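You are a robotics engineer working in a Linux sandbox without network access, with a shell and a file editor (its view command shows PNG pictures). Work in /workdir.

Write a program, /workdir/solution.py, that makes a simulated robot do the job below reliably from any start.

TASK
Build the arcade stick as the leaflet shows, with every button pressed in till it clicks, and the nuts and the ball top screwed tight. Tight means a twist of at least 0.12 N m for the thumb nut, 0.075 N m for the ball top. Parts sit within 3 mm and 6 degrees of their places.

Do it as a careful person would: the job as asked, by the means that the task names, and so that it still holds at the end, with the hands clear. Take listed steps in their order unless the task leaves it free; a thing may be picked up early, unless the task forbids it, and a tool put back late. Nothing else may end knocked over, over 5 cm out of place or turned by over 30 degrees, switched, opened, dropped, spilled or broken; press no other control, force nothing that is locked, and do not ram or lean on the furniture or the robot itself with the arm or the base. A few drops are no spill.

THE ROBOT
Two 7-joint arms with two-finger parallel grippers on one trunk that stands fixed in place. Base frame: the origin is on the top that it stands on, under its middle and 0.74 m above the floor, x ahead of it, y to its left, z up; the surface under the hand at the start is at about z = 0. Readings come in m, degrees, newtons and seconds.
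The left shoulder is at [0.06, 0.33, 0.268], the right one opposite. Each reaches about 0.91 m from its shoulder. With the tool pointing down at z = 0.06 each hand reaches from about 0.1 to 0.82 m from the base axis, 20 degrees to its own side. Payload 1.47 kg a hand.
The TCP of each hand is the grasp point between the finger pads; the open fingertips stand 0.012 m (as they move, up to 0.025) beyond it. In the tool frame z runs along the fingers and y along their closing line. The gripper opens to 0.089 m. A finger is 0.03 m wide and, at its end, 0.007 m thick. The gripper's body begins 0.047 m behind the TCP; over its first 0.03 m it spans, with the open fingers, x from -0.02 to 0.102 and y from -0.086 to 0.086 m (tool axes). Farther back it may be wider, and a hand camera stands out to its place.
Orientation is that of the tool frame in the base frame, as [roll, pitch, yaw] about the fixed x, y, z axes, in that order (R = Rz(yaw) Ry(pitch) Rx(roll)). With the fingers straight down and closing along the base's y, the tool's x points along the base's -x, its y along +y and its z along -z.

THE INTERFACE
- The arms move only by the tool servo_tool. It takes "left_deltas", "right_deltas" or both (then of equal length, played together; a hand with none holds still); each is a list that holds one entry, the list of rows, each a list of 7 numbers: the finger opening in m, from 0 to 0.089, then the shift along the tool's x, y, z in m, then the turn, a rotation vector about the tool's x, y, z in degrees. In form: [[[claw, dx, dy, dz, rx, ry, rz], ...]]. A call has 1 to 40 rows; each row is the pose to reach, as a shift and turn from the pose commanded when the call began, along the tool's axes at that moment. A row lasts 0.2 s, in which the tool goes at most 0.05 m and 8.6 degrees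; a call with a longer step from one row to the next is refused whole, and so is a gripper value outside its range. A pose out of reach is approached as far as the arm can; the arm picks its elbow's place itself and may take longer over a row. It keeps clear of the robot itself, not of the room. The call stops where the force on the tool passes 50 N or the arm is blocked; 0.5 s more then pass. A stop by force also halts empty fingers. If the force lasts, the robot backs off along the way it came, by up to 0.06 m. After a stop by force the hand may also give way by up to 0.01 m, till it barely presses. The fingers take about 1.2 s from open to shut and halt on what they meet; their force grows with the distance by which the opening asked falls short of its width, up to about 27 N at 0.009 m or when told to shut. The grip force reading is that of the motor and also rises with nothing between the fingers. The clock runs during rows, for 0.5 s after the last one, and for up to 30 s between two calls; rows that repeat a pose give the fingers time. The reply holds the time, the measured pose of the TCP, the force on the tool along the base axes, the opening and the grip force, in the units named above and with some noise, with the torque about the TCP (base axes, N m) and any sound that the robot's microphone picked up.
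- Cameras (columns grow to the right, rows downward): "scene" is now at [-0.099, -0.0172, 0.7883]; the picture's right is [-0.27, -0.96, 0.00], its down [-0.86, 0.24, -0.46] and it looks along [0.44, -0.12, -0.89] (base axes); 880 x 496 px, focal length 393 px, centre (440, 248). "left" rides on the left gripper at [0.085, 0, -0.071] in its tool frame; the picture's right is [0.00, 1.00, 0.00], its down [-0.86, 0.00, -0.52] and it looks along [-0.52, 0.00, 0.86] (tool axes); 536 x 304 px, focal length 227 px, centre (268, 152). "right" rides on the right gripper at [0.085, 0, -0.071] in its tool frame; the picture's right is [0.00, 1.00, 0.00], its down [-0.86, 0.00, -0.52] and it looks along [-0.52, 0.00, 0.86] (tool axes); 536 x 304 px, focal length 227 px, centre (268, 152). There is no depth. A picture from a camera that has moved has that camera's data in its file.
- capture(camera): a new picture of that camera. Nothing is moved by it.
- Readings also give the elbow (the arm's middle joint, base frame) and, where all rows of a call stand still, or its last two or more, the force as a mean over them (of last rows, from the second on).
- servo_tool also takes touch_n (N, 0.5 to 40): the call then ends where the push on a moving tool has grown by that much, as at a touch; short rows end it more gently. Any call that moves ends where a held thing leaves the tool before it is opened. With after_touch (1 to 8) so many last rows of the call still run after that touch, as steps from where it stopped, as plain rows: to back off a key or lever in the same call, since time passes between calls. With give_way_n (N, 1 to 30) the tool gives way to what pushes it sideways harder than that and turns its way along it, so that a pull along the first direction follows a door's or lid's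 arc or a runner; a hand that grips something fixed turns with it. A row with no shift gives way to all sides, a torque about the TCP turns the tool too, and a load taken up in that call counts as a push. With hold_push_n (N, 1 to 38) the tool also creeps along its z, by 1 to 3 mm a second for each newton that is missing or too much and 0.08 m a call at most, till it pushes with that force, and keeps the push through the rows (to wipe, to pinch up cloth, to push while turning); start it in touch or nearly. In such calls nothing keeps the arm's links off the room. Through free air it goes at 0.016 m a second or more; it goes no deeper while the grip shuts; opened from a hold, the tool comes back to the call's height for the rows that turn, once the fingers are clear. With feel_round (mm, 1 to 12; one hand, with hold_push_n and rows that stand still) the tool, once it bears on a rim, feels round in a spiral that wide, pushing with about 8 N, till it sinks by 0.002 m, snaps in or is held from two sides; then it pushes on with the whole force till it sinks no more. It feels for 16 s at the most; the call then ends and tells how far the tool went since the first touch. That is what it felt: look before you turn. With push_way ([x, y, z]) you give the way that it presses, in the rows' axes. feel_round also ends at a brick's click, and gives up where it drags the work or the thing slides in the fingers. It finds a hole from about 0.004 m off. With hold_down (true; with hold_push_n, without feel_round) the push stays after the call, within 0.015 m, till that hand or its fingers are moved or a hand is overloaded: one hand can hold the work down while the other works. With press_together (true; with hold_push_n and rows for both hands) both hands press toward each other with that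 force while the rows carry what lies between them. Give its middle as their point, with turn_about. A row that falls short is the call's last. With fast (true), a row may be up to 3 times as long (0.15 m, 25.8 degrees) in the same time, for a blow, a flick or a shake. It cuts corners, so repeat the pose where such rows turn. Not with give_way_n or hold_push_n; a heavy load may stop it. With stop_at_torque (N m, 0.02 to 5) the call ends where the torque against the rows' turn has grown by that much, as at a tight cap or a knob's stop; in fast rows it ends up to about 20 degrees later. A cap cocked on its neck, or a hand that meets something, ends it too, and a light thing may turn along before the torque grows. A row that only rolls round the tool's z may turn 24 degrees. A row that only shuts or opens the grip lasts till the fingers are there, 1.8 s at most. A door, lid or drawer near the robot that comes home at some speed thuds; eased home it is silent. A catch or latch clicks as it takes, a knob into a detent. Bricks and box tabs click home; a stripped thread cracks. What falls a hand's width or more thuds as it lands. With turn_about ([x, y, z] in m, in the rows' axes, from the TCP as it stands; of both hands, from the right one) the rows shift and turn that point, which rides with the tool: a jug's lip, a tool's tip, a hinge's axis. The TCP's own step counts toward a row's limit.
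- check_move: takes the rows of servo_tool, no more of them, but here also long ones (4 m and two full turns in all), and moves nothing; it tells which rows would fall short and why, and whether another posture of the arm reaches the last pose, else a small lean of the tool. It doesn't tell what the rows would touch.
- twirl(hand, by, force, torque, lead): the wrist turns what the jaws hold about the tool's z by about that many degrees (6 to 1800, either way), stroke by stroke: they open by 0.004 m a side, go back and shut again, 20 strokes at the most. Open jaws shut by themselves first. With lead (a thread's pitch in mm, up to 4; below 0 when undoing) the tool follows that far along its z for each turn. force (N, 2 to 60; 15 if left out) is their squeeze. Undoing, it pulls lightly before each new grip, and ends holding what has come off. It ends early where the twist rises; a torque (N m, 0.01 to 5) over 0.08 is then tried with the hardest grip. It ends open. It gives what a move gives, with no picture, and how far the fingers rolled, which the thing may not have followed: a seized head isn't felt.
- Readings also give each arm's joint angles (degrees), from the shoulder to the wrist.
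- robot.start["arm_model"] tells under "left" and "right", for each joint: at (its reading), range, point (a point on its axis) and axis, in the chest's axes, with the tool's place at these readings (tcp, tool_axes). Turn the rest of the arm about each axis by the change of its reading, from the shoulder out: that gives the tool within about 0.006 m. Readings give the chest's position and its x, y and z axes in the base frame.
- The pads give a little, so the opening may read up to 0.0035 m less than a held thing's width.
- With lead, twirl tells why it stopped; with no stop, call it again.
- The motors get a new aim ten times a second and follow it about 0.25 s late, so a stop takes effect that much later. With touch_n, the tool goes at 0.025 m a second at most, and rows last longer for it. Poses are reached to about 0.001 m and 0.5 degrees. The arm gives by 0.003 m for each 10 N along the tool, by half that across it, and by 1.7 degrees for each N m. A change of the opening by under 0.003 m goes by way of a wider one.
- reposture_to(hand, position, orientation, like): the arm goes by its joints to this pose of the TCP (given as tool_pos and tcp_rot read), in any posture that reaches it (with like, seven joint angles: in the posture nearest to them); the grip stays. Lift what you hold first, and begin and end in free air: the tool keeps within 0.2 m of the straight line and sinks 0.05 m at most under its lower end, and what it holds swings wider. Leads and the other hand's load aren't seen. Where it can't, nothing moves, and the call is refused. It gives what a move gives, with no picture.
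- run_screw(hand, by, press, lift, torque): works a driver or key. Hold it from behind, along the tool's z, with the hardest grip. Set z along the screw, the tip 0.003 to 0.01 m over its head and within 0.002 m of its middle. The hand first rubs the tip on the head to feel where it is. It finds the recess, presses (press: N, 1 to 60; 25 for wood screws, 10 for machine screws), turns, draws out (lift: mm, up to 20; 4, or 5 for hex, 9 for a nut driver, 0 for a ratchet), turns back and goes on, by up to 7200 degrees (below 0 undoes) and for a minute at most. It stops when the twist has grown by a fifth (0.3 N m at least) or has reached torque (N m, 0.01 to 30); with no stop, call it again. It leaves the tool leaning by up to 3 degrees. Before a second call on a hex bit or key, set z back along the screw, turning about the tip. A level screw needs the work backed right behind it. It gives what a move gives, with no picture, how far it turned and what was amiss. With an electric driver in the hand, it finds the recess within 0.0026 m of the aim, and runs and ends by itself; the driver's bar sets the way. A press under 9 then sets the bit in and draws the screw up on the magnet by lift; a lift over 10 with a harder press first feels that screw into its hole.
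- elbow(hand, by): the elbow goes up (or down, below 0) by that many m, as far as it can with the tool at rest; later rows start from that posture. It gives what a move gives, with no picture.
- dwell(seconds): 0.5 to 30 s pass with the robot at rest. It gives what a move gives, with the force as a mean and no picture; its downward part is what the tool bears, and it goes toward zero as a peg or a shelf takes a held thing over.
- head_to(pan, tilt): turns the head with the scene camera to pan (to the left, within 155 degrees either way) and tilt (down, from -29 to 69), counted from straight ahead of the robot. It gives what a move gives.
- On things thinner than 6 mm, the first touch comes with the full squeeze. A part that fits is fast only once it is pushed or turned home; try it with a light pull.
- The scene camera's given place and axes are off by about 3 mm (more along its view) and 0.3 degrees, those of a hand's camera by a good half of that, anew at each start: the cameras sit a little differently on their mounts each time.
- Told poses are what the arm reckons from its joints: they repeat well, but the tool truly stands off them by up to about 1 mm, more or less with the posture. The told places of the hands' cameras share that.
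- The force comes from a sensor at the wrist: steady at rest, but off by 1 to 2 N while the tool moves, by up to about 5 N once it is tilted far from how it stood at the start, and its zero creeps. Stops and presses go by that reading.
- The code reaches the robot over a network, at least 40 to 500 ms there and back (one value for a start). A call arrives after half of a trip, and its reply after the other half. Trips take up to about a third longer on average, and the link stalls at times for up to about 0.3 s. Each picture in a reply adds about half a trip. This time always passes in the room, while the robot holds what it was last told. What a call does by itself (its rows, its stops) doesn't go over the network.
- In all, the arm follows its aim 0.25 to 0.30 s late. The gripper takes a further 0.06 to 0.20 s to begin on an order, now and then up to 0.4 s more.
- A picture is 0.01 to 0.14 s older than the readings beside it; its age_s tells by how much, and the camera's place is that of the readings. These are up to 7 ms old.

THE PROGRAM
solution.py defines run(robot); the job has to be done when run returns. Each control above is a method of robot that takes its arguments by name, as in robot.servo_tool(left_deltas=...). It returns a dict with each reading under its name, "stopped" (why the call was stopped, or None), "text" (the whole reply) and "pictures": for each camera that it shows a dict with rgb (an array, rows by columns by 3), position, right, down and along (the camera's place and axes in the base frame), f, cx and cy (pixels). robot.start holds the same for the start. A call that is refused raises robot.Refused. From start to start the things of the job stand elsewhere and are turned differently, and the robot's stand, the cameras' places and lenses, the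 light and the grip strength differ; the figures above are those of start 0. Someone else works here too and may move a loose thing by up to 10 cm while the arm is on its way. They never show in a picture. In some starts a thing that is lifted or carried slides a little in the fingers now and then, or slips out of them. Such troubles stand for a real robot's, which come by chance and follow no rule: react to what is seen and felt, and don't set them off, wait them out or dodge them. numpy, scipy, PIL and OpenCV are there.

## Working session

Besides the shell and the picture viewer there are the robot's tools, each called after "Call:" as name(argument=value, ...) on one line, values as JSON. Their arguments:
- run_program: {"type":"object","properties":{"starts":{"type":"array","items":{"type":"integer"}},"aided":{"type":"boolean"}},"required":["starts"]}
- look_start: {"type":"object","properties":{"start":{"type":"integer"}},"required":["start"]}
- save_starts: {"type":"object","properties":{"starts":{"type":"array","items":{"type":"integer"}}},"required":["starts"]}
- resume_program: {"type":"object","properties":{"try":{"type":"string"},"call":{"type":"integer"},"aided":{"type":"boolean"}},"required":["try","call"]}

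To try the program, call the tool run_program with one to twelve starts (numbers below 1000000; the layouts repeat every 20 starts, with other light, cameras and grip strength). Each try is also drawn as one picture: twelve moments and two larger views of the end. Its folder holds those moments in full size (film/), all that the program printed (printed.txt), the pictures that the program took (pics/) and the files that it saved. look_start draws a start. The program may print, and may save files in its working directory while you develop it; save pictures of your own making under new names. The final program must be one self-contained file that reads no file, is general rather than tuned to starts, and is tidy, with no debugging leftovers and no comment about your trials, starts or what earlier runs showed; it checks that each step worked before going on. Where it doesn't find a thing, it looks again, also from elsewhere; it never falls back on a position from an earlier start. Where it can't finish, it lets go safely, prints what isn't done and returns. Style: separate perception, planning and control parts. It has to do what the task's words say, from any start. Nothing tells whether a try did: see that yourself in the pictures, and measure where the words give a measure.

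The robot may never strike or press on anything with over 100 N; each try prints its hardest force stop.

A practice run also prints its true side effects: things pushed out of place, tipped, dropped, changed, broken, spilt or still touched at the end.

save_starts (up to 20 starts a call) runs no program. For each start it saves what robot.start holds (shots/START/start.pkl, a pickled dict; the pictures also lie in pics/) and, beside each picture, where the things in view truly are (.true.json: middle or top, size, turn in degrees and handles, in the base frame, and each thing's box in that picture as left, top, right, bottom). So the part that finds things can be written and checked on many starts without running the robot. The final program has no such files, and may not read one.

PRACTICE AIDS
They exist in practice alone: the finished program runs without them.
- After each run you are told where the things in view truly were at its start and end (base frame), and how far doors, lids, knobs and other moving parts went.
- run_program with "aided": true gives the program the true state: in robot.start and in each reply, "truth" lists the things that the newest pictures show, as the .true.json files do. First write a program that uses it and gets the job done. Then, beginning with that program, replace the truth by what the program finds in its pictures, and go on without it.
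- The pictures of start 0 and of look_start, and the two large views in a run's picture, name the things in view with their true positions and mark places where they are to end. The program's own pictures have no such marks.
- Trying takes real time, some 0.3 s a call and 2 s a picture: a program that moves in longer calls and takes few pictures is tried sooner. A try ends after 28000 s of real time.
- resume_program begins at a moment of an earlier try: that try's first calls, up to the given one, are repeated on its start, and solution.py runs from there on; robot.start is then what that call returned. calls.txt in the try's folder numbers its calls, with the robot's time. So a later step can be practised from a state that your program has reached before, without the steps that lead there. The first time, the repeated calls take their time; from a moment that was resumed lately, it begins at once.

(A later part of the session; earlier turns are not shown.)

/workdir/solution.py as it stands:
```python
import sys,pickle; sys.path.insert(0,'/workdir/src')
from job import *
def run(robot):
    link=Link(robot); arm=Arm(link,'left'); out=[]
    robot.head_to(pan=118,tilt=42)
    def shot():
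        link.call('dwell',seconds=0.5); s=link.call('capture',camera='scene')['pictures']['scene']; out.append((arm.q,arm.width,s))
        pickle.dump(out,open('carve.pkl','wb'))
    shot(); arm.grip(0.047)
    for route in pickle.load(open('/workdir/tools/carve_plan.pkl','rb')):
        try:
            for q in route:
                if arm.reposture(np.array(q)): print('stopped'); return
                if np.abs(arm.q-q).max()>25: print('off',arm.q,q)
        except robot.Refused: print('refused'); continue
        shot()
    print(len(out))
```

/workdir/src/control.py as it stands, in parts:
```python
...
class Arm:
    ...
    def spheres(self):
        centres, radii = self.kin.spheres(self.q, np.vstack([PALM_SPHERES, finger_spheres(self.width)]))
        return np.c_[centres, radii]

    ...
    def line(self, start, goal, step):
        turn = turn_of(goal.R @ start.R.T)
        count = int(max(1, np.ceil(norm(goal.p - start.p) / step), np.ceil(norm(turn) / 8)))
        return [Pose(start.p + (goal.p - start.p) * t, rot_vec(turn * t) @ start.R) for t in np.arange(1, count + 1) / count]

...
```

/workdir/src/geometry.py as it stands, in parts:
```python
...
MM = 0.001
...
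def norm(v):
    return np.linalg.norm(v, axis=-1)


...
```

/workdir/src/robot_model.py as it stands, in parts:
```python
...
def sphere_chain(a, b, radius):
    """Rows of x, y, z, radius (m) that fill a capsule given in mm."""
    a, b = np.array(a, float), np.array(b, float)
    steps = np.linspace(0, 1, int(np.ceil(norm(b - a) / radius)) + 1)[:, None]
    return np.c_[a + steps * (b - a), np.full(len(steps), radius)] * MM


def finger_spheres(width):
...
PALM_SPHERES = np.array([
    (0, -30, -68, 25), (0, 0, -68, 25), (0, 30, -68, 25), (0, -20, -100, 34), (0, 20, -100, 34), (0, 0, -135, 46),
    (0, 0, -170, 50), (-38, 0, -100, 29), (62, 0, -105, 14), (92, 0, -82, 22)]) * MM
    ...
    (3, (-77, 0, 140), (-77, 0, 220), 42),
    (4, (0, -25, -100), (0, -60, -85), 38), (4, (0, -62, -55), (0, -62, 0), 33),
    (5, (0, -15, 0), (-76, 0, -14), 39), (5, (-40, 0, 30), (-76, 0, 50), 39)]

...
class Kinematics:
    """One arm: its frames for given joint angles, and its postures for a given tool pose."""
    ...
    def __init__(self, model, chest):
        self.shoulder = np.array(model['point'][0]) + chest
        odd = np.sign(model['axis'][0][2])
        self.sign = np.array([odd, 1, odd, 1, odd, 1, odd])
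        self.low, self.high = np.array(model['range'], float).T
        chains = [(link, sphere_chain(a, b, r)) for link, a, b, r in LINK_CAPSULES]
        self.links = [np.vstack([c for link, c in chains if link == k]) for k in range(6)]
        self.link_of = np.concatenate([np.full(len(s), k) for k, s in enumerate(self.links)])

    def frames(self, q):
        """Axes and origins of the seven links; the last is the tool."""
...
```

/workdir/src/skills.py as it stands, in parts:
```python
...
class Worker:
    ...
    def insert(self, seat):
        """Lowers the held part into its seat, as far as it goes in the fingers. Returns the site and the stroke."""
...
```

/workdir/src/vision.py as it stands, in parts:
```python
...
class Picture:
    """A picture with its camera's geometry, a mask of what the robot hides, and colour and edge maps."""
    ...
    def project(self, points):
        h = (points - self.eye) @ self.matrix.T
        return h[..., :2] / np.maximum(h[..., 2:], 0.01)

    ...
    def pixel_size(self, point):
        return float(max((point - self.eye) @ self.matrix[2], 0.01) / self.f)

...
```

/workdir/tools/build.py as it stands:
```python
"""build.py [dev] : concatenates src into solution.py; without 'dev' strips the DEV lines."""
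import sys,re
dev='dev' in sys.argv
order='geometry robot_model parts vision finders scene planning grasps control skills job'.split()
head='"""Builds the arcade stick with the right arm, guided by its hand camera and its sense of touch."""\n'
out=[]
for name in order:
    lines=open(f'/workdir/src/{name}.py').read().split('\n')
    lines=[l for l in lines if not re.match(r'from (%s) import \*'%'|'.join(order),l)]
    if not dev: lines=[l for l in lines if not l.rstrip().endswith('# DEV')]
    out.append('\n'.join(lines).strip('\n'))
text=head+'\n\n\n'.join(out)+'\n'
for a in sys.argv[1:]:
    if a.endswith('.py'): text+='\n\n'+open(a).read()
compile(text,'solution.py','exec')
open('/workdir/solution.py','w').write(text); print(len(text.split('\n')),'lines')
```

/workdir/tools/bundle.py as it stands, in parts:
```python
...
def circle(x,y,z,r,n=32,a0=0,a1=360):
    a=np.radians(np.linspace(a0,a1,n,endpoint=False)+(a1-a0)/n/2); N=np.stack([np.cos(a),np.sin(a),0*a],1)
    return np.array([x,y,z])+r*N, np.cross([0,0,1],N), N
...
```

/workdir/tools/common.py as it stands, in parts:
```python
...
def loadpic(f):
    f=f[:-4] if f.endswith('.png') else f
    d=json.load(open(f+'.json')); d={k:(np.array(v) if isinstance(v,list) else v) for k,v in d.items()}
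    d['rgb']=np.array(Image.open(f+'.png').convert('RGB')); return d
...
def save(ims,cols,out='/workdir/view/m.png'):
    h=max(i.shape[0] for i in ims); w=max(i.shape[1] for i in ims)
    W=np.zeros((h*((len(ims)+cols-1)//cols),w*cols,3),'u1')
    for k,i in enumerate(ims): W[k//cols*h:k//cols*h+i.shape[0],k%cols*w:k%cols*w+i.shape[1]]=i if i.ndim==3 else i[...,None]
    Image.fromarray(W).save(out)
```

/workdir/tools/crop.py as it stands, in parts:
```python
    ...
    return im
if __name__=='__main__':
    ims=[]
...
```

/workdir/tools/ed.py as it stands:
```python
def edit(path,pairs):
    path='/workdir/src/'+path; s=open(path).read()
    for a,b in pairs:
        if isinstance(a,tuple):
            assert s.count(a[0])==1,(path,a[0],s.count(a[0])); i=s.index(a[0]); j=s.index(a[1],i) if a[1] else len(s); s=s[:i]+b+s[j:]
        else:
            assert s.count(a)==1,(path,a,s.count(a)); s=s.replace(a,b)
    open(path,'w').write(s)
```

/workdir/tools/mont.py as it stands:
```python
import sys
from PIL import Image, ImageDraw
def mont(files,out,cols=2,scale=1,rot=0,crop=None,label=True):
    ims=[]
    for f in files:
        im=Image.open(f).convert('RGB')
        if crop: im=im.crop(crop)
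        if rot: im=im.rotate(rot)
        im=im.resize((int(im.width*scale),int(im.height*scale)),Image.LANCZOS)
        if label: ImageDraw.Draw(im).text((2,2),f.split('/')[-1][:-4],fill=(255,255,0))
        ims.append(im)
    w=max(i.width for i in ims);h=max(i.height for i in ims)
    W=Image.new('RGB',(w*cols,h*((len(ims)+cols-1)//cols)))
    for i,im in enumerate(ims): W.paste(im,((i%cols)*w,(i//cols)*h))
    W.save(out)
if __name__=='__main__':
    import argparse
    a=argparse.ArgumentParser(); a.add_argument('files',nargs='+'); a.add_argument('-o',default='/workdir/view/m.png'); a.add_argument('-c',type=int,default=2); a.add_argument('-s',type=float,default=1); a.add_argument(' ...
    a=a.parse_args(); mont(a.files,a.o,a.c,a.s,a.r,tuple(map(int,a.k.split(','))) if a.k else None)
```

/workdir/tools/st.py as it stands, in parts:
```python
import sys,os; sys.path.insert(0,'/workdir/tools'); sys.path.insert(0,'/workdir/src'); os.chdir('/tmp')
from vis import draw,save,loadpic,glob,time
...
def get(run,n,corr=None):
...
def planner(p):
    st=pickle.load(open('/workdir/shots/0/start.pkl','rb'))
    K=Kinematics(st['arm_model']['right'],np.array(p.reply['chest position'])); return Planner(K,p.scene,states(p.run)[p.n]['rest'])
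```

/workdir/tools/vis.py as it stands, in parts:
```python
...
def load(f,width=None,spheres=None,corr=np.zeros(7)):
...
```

```bash
cd /workdir; cp solution.py tools/carve_run.py; python3 tools/build.py dev; grep -c reposture_to runs/02[23]*/calls.txt; grep -E "posture off|refused" runs/02[23]*/log.txt | cut -c1-170; python3 tools/mont.py $(ls runs/025_start0/pics/*scene.png | sed -n '2p;6p;12p;20p;28p;36p') -c 2 -s 0.8
```

```text
1937 lines
runs/022_start40/calls.txt:81
runs/022_start41/calls.txt:35
runs/022_start42/calls.txt:26
runs/022_start43/calls.txt:17
runs/023_start44/calls.txt:83
runs/023_start45/calls.txt:88
runs/023_start48/calls.txt:59
runs/023_start59/calls.txt:43
runs/022_start40/log.txt:   refused [ 101.   18. -108.  142.   24.   47. -115.] [114.  -2. -61. 130.  -3.  51. -66.]
runs/022_start40/log.txt:   posture off [  80.    2.  -38.  134.    1.   45. -108.] [  67.    1.  -25.  134.    1.   45. -108.]
runs/022_start40/log.txt:   posture off [ 23.   2.  -3. 130.   6.  73. -80.] [ 46.   2. -26. 130.   7.  73. -81.]
runs/022_start40/log.txt:   refused [124.  24. -73. 137. -83. -17.   3.] [113.  13. -57. 139. -58.   4.  32.]
runs/022_start40/log.txt:   refused [  84.   22.  -77.  139. -100.  -28.   23.] [ 63.   4. -43. 144. -60.   0.  -6.]
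runs/022_start41/log.txt:   posture off [ 58.   2.   9. 130.  -0.  48. -53.] [ 40.   2.  27. 130.  -1.  48. -52.]
runs/022_start41/log.txt:   refused [ 110.  -38.  -30.  158.  109.  -31. -118.] [  82.  -31.  -14.  154.   74.   -4. -106.]
runs/022_start42/log.txt:   refused [ -58.   28.   94.  140.   -4.   79. -140.] [ -57.   -3.   50.  122.   11.   73. -153.]
runs/023_start44/log.txt:   refused [ 41. -20. -23. 142.  72.  -8. -95.] [  63.  -31.  -33.  148.  112.  -36. -100.]
runs/023_start44/log.txt:   refused [ 94.  -4. -98. 150.  70.  -7. -98.] [  92.  -17.  -77.  148.  106.  -34. -123.]
runs/023_start45/log.txt:   refused [  30.  -20.  -20.  142.   77.   -8. -100.] [  57.  -31.  -32.  148.  112.  -35. -100.]
runs/023_start45/log.txt:   refused [  74.   20. -123.  146.    5.   87.  -24.] [ 48. -38. -78. 137. -18.  92. -40.]
runs/023_start48/log.txt:   posture off [ 56.   2. -31. 141. -40.  39.   0.] [ 72.   2. -47. 142. -39.  38.   0.]
```

View /workdir/view/m.png

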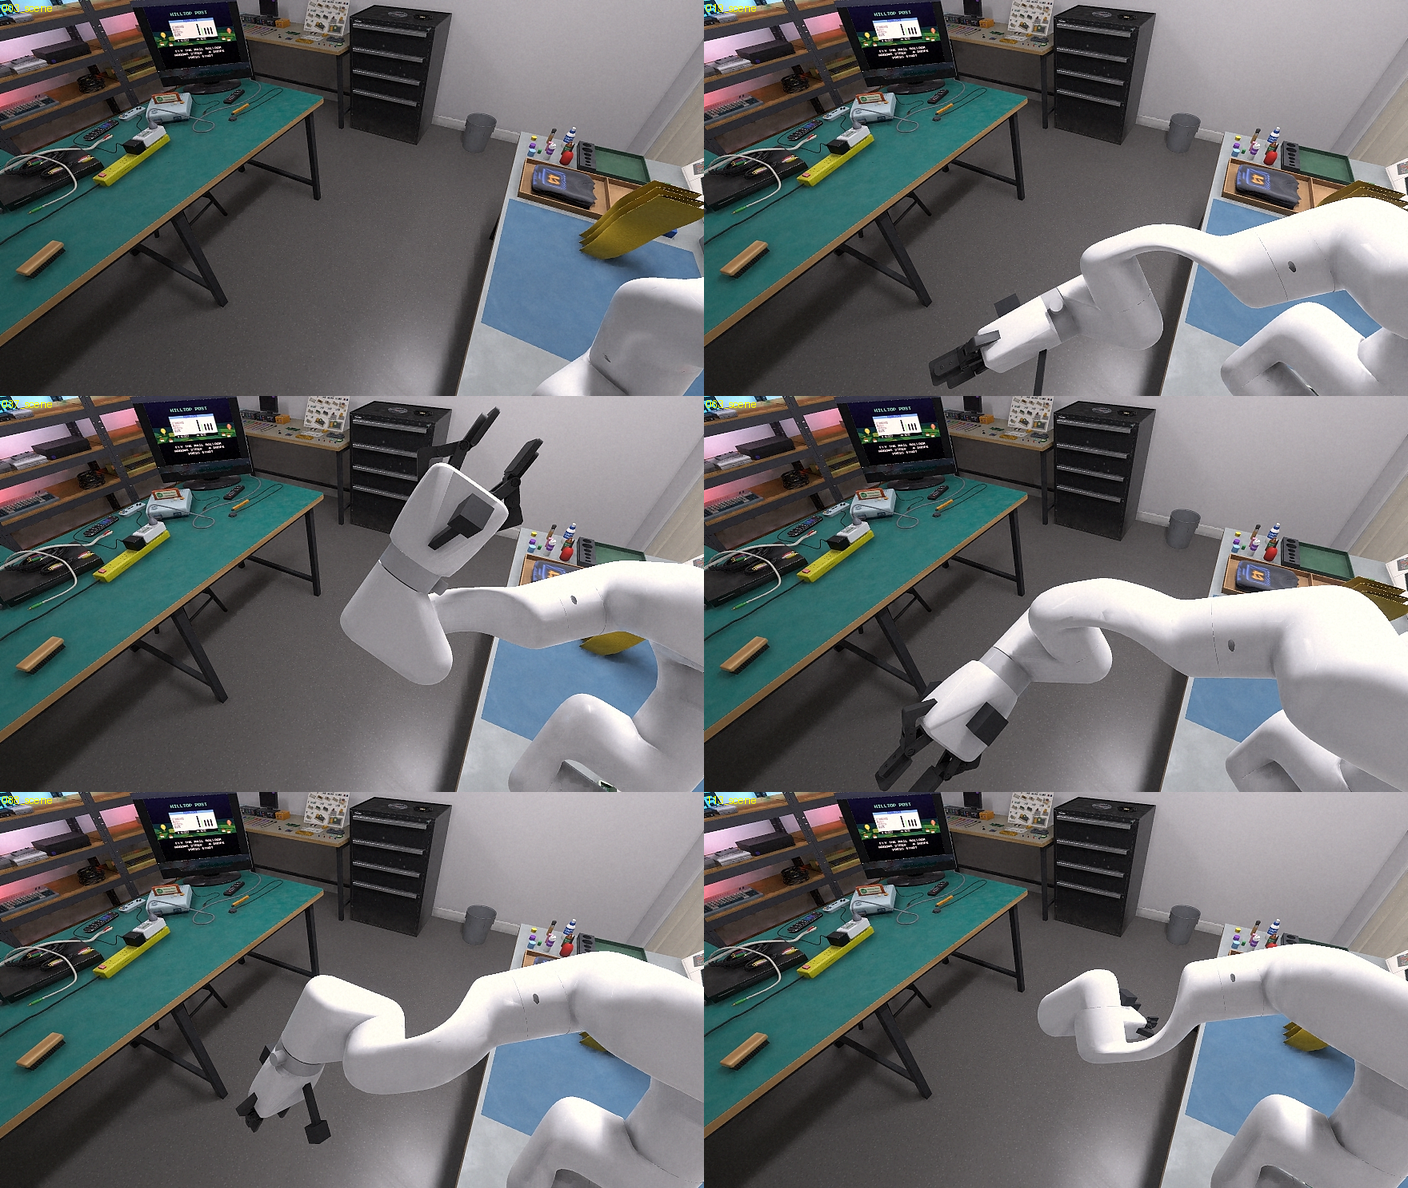

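```bash
cd /workdir; cat > tools/carve.py <<'E'
import sys; sys.path.insert(0,'/workdir/tools')
from st import *
st=pickle.load(open('/workdir/shots/0/start.pkl','rb'))
L=Kinematics(st['arm_model']['left'],np.array(st['chest position']))
data=pickle.load(open('/workdir/runs/025_start0/carve.pkl','rb'))
ims=np.array([cv2.GaussianBlur(np.asarray(s['rgb'],np.float32),(0,0),0.8) for _,_,s in data])
bg=ims[0].copy()
# where the first picture shows the arm itself the background is unknown
unknown=np.zeros(bg.shape[:2],bool); unknown[330:,650:]=True
pics=[Picture(s,np.zeros(7),np.array([[0,0,-5,.01]])) for _,_,s in data]
masks=[]
for im in ims:
    g=np.median((im/np.maximum(bg,1))[:150,:400]); im=im/g
    ratio=np.log(im+10)-np.log(bg+10); lum=ratio.mean(2); chroma=np.ptp(ratio,axis=2)
    back=(lum<0.16)&(lum>-0.22)&(chroma<0.16)&~unknown&((bg.min(2)<120)|(np.ptp(bg,axis=2)>40))
    back=cv2.morphologyEx(back.astype(np.uint8),cv2.MORPH_OPEN,np.ones((3,3)))
    masks.append(back>0)
BOX={1:((-70,70),(-70,140),(-70,230)),2:((-70,130),(-70,70),(170,360)),3:((-140,70),(-150,70),(-70,260)),4:((-60,60),(-110,60),(-170,50)),5:((-130,50),(-60,110),(-70,100)),6:((-70,120),(-95,95),(-190,-40))}
def carve(k,step=3):
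    t=[np.arange(a,b+1,step) for a,b in BOX[k]]; G=np.stack(np.meshgrid(*t,indexing='ij'),-1); votes=np.zeros(G.shape[:3],int)
    for (q,w,_),p,m in list(zip(data,pics,masks))[1:]:
        ax,o=L.frames(q); X=G*MM@ax[k].T+o[k]; u=p.project(X)
        votes+=p.at(m,u)&(u>0).all(-1)&(u<p.size-1).all(-1)
    return t,G,votes
if __name__=='__main__':
    rows=[]
    for k in (4,5,6):
        t,G,v=carve(k,2); solid=v<3; np.save(f'/tmp/hull{k}.npy',G[solid])
        S=(L.links+[PALM_SPHERES])[k]/MM; row=[]
        for drop in (0,1,2):
            a,b=[i for i in range(3) if i!=drop]; sc=2
            img=np.full((460,460,3),30,np.uint8); o=np.array([(BOX[k][i][0]+BOX[k][i][1])/2 for i in (a,b)])
            def px(x): return tuple(((np.array(x)-o)*sc+230).round().astype(int).tolist())
            for x in np.unique(G[solid][:,[a,b]],axis=0): cv2.rectangle(img,px(x-1),px(x+1),(150,150,150),-1)
            for g in range(-200,201,20):
                cv2.line(img,px((g,-300)),px((g,300)),(70,70,0) if g else (0,200,200),1); cv2.line(img,px((-300,g)),px((300,g)),(70,70,0) if g else (0,200,200),1)
                cv2.putText(img,str(g),(px((g,0))[0]-8,10),0,.3,(255,255,255)); cv2.putText(img,str(g),(0,px((0,g))[1]+3),0,.3,(255,255,255))
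            for s in S: cv2.circle(img,px(s[[a,b]]),int(s[3]*sc),(0,0,255),1)
            cv2.putText(img,f'link{k} {"xyz"[a]}{"xyz"[b]}',(350,450),0,.5,(0,255,0)); row.append(img)
        rows.append(np.hstack(row))
    cv2.imwrite('/workdir/view/m.png',np.vstack(rows))
E
time python3 tools/carve.py
```

```text
real	0m28.208s
user	0m25.800s
sys	0m1.958s
```

View /workdir/view/m.png

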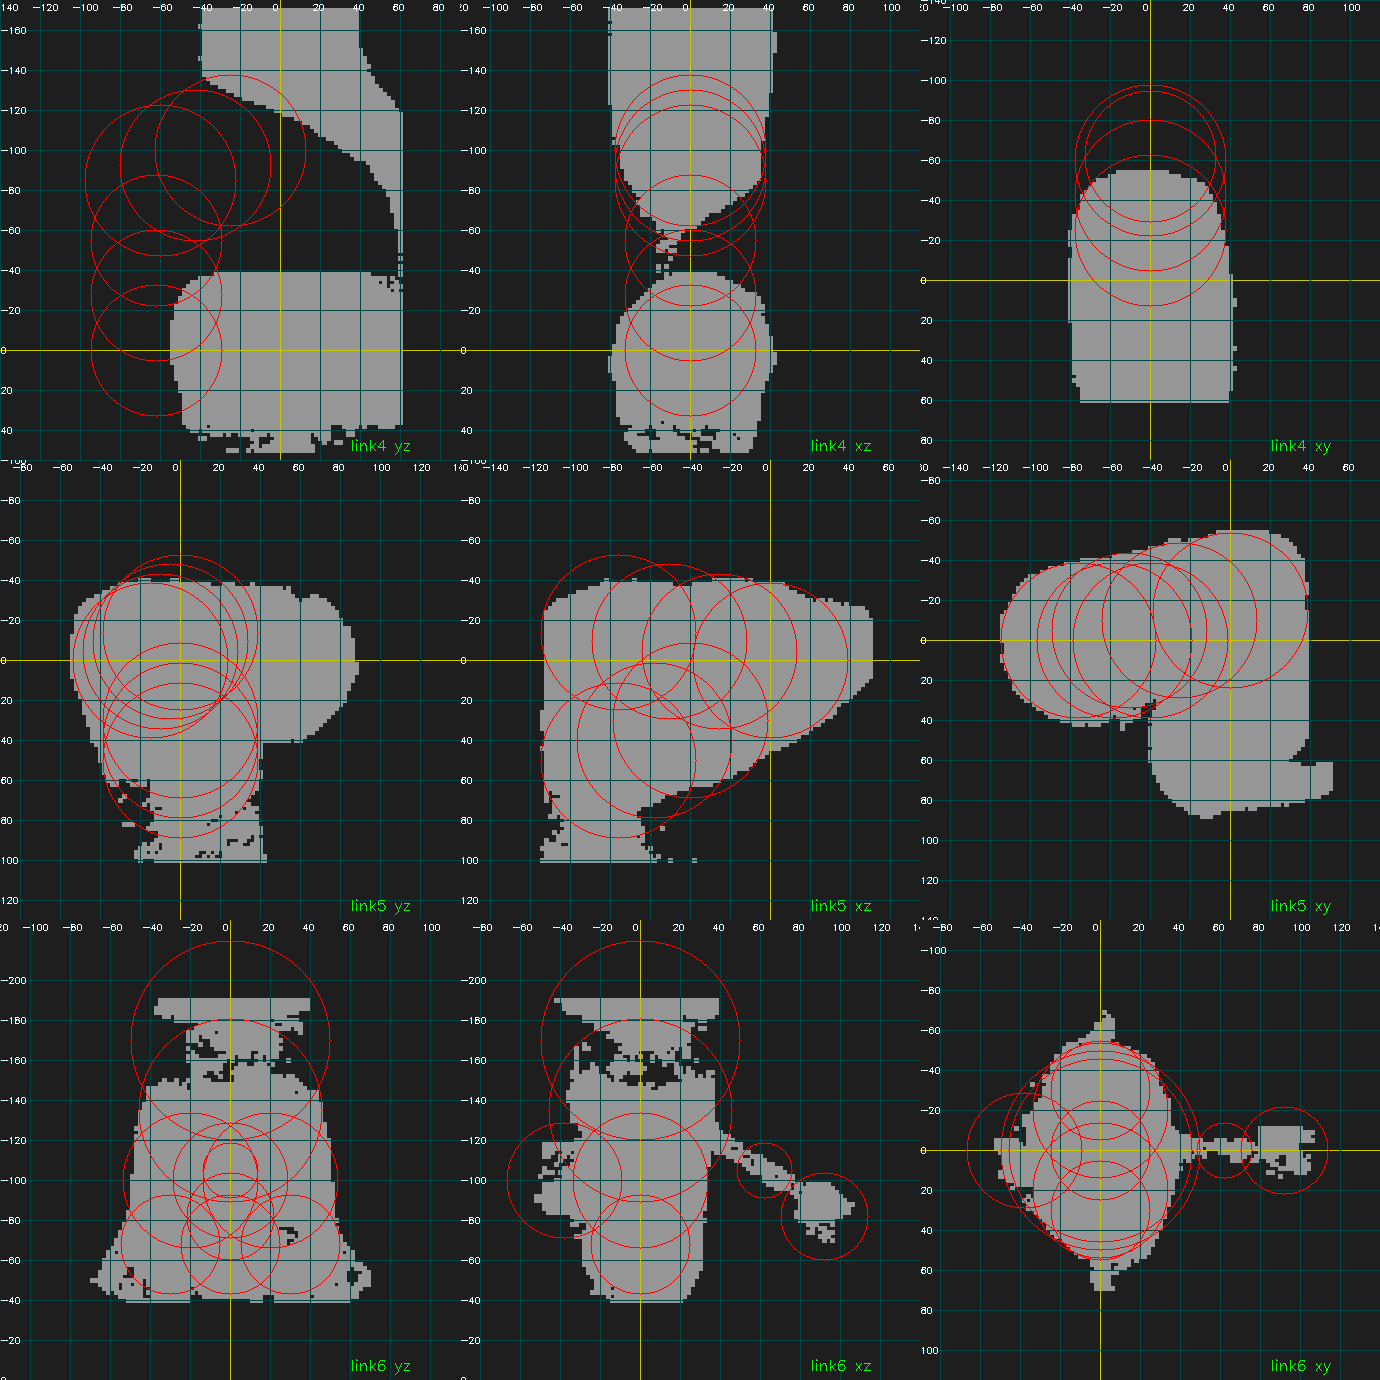

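```bash
cd /workdir; python3 - <<'E'
import sys; sys.path.insert(0,'tools')
from ed import edit
edit('robot_model.py',[("""    (4, (0, -25, -100), (0, -60, -85), 38), (4, (0, -62, -55), (0, -62, 0), 33),
    (5, (0, -15, 0), (-76, 0, -14), 39), (5, (-40, 0, 30), (-76, 0, 50), 39)]""",
"""    (4, (0, 0, -150), (0, 30, -112), 40), (4, (0, 56, -78), (0, 56, -40), 31), (4, (0, -17, 0), (0, 50, 0), 41),
    (5, (0, -17, 0), (-77, 0, -3), 41), (5, (-40, 0, 28), (-76, 0, 52), 40)]""")])
s=open('tools/carve.py').read()
s=s.replace("for k in (4,5,6):","for k in eval(sys.argv[1]):").replace("carve(k,2)","carve(k,3)").replace("px(x-1),px(x+1)","px(x-1.5),px(x+1.5)").replace("sc=2","sc=2 if k>3 else 1.3").replace("4:((-60,60),(-110,60),(-170,50))","4:((-60,60),(-70,110),(-170,50))").replace("range(-200,201,20)","range(-200,361,20)")
open('tools/carve.py','w').write(s)
E
python3 tools/carve.py 2,3,4
```

```text
(no output)
```

View /workdir/view/m.png

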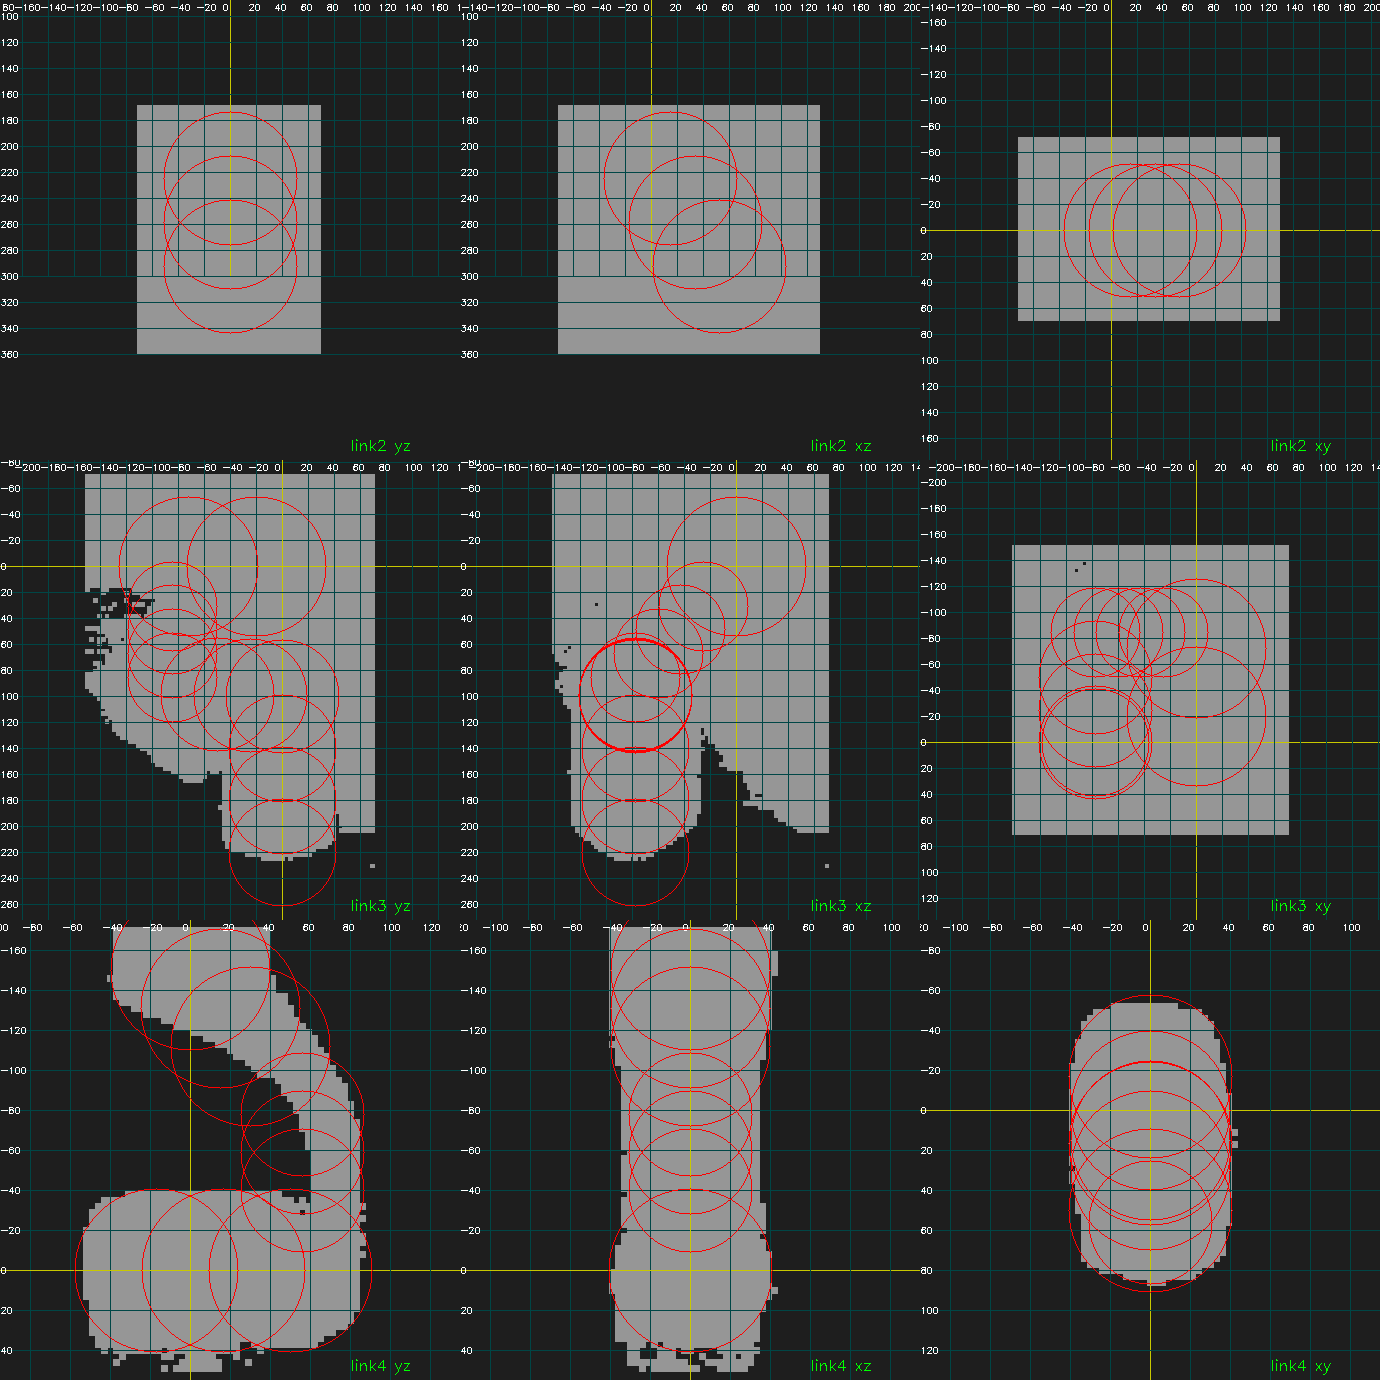

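```bash
cd /workdir; cat > /tmp/a.py <<'E'
import sys; sys.path.insert(0,'/workdir/tools')
from st import *
p=get('023_start48',376); P=planner(p); K=P.kin
for q in ([-3.0, -49.9, -54.8, 158.0, 135.5, -63.9, 21.5],[29,-29,-2,138,-2,71,-94],[36,-23,-3,162,61,45,-118],[18.8, -28.6, -4.9, 133.0, -2.4, 75.6, -164.9]):
    c,rad=K.spheres(np.array(q),np.vstack([PALM_SPHERES,finger_spheres(.004)]))
    lo=np.r_[K.link_of,np.full(len(rad)-len(K.link_of),6)]
    print([round((c[lo==k,1]-rad[lo==k]).min()*1000) for k in range(7)])
E
python3 /tmp/a.py
python3 - <<'E'
s=open('/tmp/gen.py').read()
a=s.index("ax,o=L.frames(q)"); b=s.index("q=q[ok]")
s=s[:a]+"ax,o=L.frames(q); ok=(norm(o[3]-(-.16,.42,.42))<.12)&(o[6][:,0]>-.55)&(o[4][:,0]>-.5)&(o[6][:,2]>.2)&(o[6][:,2]<.8)&(o[6][:,1]>.15)&(o[6][:,0]<.3)&(q[:,0]>-100)&(q[:,3]>50)&(np.abs(q[:,4])<40)&(np.abs(q[:,6])<60)\n"+s[b:]
s=s.replace("<44","<36").replace("q[:60]","q[:40]")
open('/tmp/gen.py','w').write(s)
E
python3 /tmp/gen.py | head -40; sed 's/pan=118,tilt=42/pan=97,tilt=48/' tools/carve_run.py > solution.py
```

```text
[-382, -370, -414, -540, -628, -566, -569]
[-382, -423, -430, -496, -323, -274, -246]
[-382, -422, -426, -485, -308, -266, -222]
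[-382, -407, -417, -488, -354, -334, -312]
430
295
36 43
[[  26.  -80.    5.   70.  -26.  116.  -58.]
 [  31.  -73.  -30.  109.   31.   77.  -44.]
 [  26.  -81.  -61.  114.  -10.   77.  -46.]
 [  -5.  -57.  -55.   77.  -31.   84.  -12.]
 [  17.  -51.  -68.   55.  -12.  108.  -26.]
 [  15.  -49.  -82.   81.  -15.  133.  -27.]
 [   3.  -64.  -37.   61.  -18.  149.    1.]
 [   2.  -65.  -68.   66.    9.  113.   38.]
 [  30.  -46.  -66.   76.   12.  118.   48.]
 [  10.  -53.  -80.  101.   -0.  129.   34.]
 [ -13.  -70.  -57.  130.   -5.  114.   35.]
 [  23.  -85.  -20.  100.   14.  134.   25.]
 [  43.  -66.  -15.  114.    1.  138.   25.]
 [  15.  -57.  -10.  141.  -18.  110.   34.]
 [   9.  -61.   24.  137.   -8.   86.   54.]
 [  12.  -70.   52.  154.  -14.   62.   53.]
 [  54.  -45.   93.  159.  -20.  103.   31.]
 [  46.  -60.   80.  102.  -30.  136.   -7.]
 [  24.  -64.  126.   92.  -29.  140.    4.]
 [  54.  -49.  155.   53.   11.  141.   28.]
 [  16.  -45.  114.   71.   34.  122.   42.]
 [  50.  -53.   99.   87.   17.   65.  -29.]
 [  28.  -26.  148.   83.   -6.  114.  -51.]
 [  30.  -34.  125.   83.    6.  123.  -53.]
 [  30.  -37.  123.  122.  -14.  145.  -59.]
 [  42.  -66.   32.  119.  -20.  138.   31.]
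 [  24.  -73.   35.  129.   16.  132.   38.]
 [   8.  -57.    4.  114.   29.  146.   11.]
 [  33.  -59.  -31.   81.    2.   82.   27.]
 [  28.  -80.  -56.   94.  -31.   63.   26.]
 [  -3.  -65.  -79.   94.   -6.   23.   38.]
 [   7.  -47.  -89.  101.   23.   31.   47.]
 [   4.  -48. -119.   60.   19.   77.   39.]
 [  34.  -46. -124.   66.   15.  135.   57.]
 [  25.  -53. -103.   88.  -40.   62.   -4.]
 [  22.  -76.  -51.   56.   26.   37.  -19.]]
```

Call:
run_program(starts=[2], aided=true)

```text
start 2: the program ran to its end; ended at 145 s after 110 calls; force stops 0; side effects: none; picture: runs/026_start2/film.png
truly, at the start (base frame, m): encoder board middle [0.478, -0.355, 0.006], turned 58.0 degrees; lever unit middle [0.419, -0.246, 0.042], turned -180.0 degrees; control panel middle [0.224, -0.145, 0.014], turned 2.0 degrees; shaft sleeve middle [0.501, -0.682, 0.019], turned -95.0 degrees; dust washer middle [0.399, -0.172, 0.011], turned 83.0 degrees; thumb nut middle [0.422, -0.488, 0.008], turned -49.0 degrees; thumb nut middle [0.409, -0.577, 0.008], turned -176.0 degrees; thumb nut middle [0.409, -0.725, 0.008], turned 112.0 degrees; thumb nut middle [0.463, -0.461, 0.008], turned 11.0 degrees; orange button middle [0.323, -0.719, 0.014], turned 92.0 degrees; orange button middle [0.291, -0.629, 0.014], turned -143.0 degrees; orange button middle [0.202, -0.723, 0.014], turned 25.0 degrees; teal button middle [0.2, -0.642, 0.014], turned -86.0 degrees; teal button middle [0.007, -0.629, 0.014], turned -70.0 degrees; teal button middle [0.124, -0.677, 0.014], turned 138.0 degrees; white button middle [0.155, -0.272, 0.014], turned 99.0 degrees
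truly, at the end (base frame, m): encoder board middle [0.478, -0.355, 0.006], turned 58.0 degrees; lever unit middle [0.419, -0.246, 0.042], turned -180.0 degrees; control panel middle [0.224, -0.145, 0.014], turned 2.0 degrees; shaft sleeve middle [0.501, -0.682, 0.019], turned -95.0 degrees; dust washer middle [0.399, -0.172, 0.011], turned 83.0 degrees; thumb nut middle [0.422, -0.488, 0.008], turned -49.0 degrees; thumb nut middle [0.409, -0.577, 0.008], turned -176.0 degrees; thumb nut middle [0.409, -0.725, 0.008], turned 112.0 degrees; thumb nut middle [0.463, -0.461, 0.008], turned 11.0 degrees; orange button middle [0.323, -0.719, 0.014], turned 92.0 degrees; orange button middle [0.291, -0.629, 0.014], turned -143.0 degrees; orange button middle [0.202, -0.723, 0.014], turned 25.0 degrees; teal button middle [0.2, -0.642, 0.014], turned -86.0 degrees; teal button middle [0.007, -0.629, 0.014], turned -70.0 degrees; teal button middle [0.124, -0.677, 0.014], turned 138.0 degrees; white button middle [0.155, -0.272, 0.014], turned 99.0 degrees
refused
off [  37.   -35.9  -55.3   70.8 -126.9  -94.7  125.1] [30.7, -73.2, -30.0, 109.0, 30.8, 76.7, -44.0]
off [ 10.6 -51.6 -67.9 113.7  19.3  79.6 -71.1] [25.8, -80.9, -60.6, 114.1, -10.2, 77.3, -45.7]
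refused
off [ -4.9 -71.2 -32.6  98.   17.2 142.2  -7.1] [22.9, -85.4, -20.0, 100.5, 13.8, 134.2, 24.9]
refused
off [-10.3 -47.6 172.5  86.5 -30.3 156.6  41.2] [24.5, -63.9, 126.3, 92.0, -28.6, 140.2, 3.9]
refused
off [102.3 -49.7  23.8 112.9  -5.3 152.   92. ] [54.4, -74.3, 31.1, 116.4, -18.9, 141.0, 31.5]
off [ 67.6 -52.6  27.  116.3 -16.8 146.5  60. ] [41.6, -66.3, 32.1, 118.7, -20.5, 138.2, 30.9]
off [ 10.8 -45.4 -75.4  94.4  22.   59.6  -7.2] [28.2, -80.0, -56.0, 93.5, -31.3, 62.7, 25.7]
off [ -4.5 -48.  -89.3  91.4  34.8  27.5  12.2] [-2.8, -65.4, -79.2, 93.5, -5.9, 22.6, 38.2]
33
```

```bash
cd /workdir; python3 tools/build.py dev; cat > /tmp/a.py <<'E'
import sys; sys.path.insert(0,'/workdir/tools')
from st import *
p=get('023_start48',376); P=planner(p); K=P.kin
q=np.array([-3.0, -49.9, -54.8, 158.0, 135.5, -63.9, 21.5])
c,rad=K.spheres(q,np.vstack([PALM_SPHERES,finger_spheres(.004)]))
lo=np.r_[K.link_of,np.full(len(rad)-len(K.link_of),6)]
for k in range(7):
    i=np.argmin(np.where(lo==k,c[:,1]-rad,9)); print(k,(c[i]*1000).round(),rad[i],round((c[i,1]-rad[i])*1000))
f=sorted(glob.glob('/workdir/runs/024_start48/pics/*scene.png'))[-1]
s=loadpic(f); pic=Picture(s,np.zeros(7),np.array([[0,0,-5,.01]]))
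Z=3
im=cv2.resize(np.asarray(s['rgb']).astype(np.uint8),None,fx=Z,fy=Z,interpolation=cv2.INTER_CUBIC)
for x,r,k in zip(c,rad,lo):
    if k<6:
        u=(pic.project(x)+.5)*Z; cv2.circle(im,tuple(u.round().astype(int).tolist()),int(r/pic.pixel_size(x)*Z),[(0,0,0),(200,0,200),(0,150,150),(0,0,255),(255,0,0),(0,160,0)][k],1)
for y in (-.58,-.60,-.62,-.64):
    a,b=[tuple(((pic.project(np.array([x,y,0]))+.5)*Z).round().astype(int).tolist()) for x in (0.25,0.45)]; cv2.line(im,a,b,(255,255,0),1)
cv2.imwrite('/workdir/view/m.png',im[400:1300,450:1550,::-1])
print(K.sign, pickle.load(open('/workdir/shots/0/start.pkl','rb'))['arm_model']['left']['axis'][0])
E
python3 /tmp/a.py
```

```text
1937 lines
0 [  60. -330.  268.] 0.052000000000000005 -382
1 [ -85. -322.  390.] 0.048 -370
2 [-147. -362.  480.] 0.052000000000000005 -414
3 [  38. -498.  435.] 0.042 -540
4 [ 120. -587.  383.] 0.041 -628
5 [ 146. -525.  382.] 0.041 -566
6 [  97. -540.  235.] 0.029 -569
[1. 1. 1. 1. 1. 1. 1.] [0.0, 0.0, -1.0]
```

View /workdir/view/m.png

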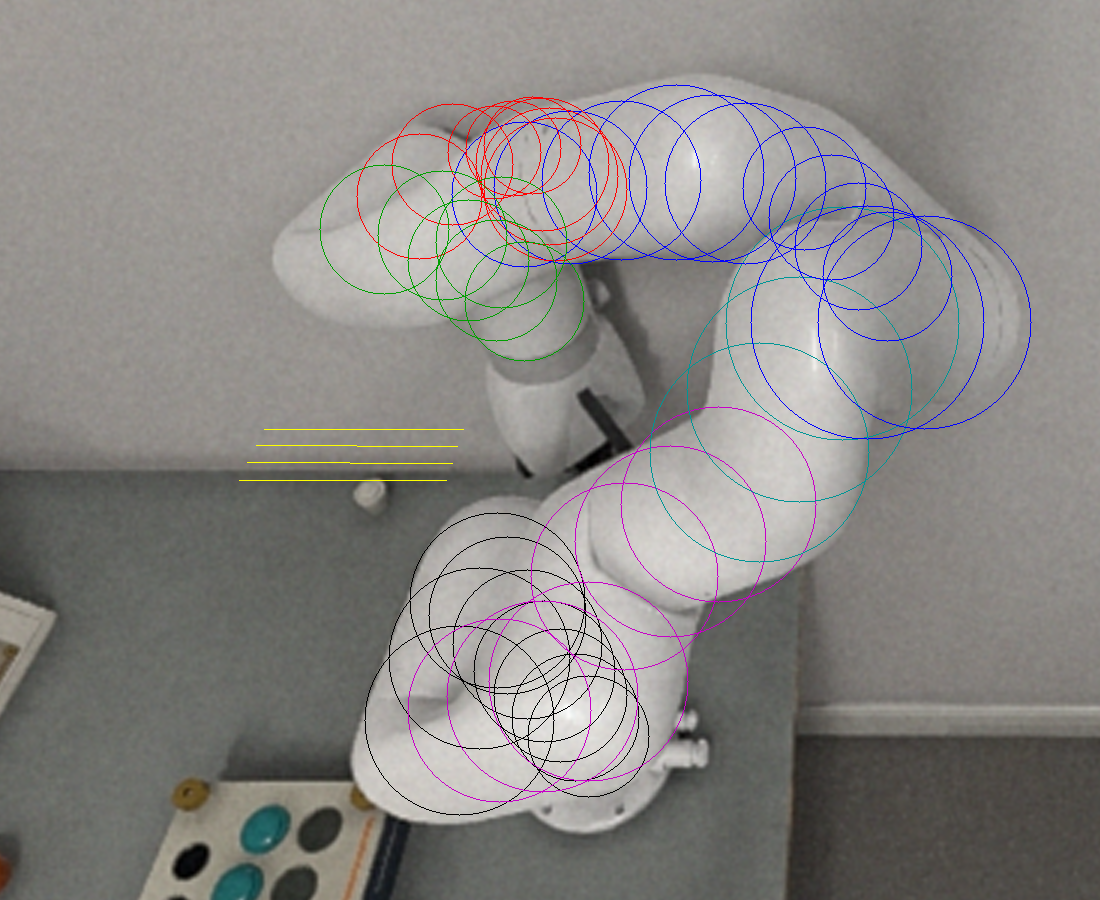

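```bash
cd /workdir; python3 - <<'E'
import sys; sys.path.insert(0,'tools')
from ed import edit
edit('robot_model.py',[("""    (4, (0, 0, -150), (0, 30, -112), 40), (4, (0, 56, -78), (0, 56, -40), 31), (4, (0, -17, 0), (0, 50, 0), 41),
    (5, (0, -17, 0), (-77, 0, -3), 41), (5, (-40, 0, 28), (-76, 0, 52), 40)]""",
"""    (4, (0, 0, -150), (0, -30, -112), 40), (4, (0, -56, -78), (0, -56, -40), 31), (4, (0, 0, 0), (0, -50, 0), 41),
    (5, (0, 19, 0), (-78, 2, -4), 41), (5, (-40, 0, 28), (-76, 0, 52), 40)]"""),
("sphere_chain(a, b, r)) for link","sphere_chain(a, b, r) * (1, odd, 1, 1)) for link")])
s=open('tools/carve.py').read()
s=s.replace("025_start0","026_start2").replace("shots/0/","shots/2/").replace("unknown[330:,650:]=True","")
s=s.replace("bg=ims[0].copy()","bg=np.sort(ims,0)[3] if 0 else ims[np.argsort(ims.mean(3),0)[4],np.arange(ims.shape[1])[:,None],np.arange(ims.shape[2])]")
s=s.replace("X=G*MM@","X=G*MM*(1,-1,1)@").replace("(L.links+[PALM_SPHERES])[k]/MM","(L.links+[PALM_SPHERES])[k]/MM*(1,-1,1,1)")
s=s.replace("unknown=np.zeros(bg.shape[:2],bool); ","unknown=np.zeros(bg.shape[:2],bool)").replace("(bg.min(2)<120)","(bg.min(2)<125)").replace("lum>-0.22","lum>-0.6")
s=s.replace("BOX={","cv2.imwrite('/workdir/view/bg.png',np.hstack([np.vstack([bg,ims[9]]),np.vstack([ims[20]*(1-.6*masks[20][...,None]*(1,0,1)),ims[9]*(1-.6*masks[9][...,None]*(1,0,1))])])[::,::,::-1].astype(np.uint8)); cv2.imwrite('/workdir/view/bg.png',cv2.resize(cv2.imread('/workdir/view/bg.png'),None,fx=.7,fy=.7))\nBOX={")
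open('tools/carve.py','w').write(s)
E
ls shots | tr '\n' ' '; python3 tools/carve.py 1,2,3
cat > /tmp/a.py <<'E'
import sys; sys.path.insert(0,'/workdir/tools')
from st import *
p=get('023_start48',376); P=planner(p); K=P.kin
for q in ([-3.0, -49.9, -54.8, 158.0, 135.5, -63.9, 21.5],[29,-29,-2,138,-2,71,-94],[36,-23,-3,162,61,45,-118],[18.8, -28.6, -4.9, 133.0, -2.4, 75.6, -164.9]):
    c,rad=K.spheres(np.array(q),np.vstack([PALM_SPHERES,finger_spheres(.004)]))
    lo=np.r_[K.link_of,np.full(len(rad)-len(K.link_of),6)]
    print([round((c[lo==k,1]-rad[lo==k]).min()*1000) for k in range(7)])
E
python3 /tmp/a.py
```

```text
0 1 10 11 12 13 14 15 16 17 18 19 2 3 4 5 6 7 8 9 [-382, -370, -414, -540, -582, -599, -569]
[-382, -423, -430, -496, -333, -242, -246]
[-382, -422, -426, -485, -317, -264, -222]
[-382, -407, -417, -488, -381, -306, -312]
```

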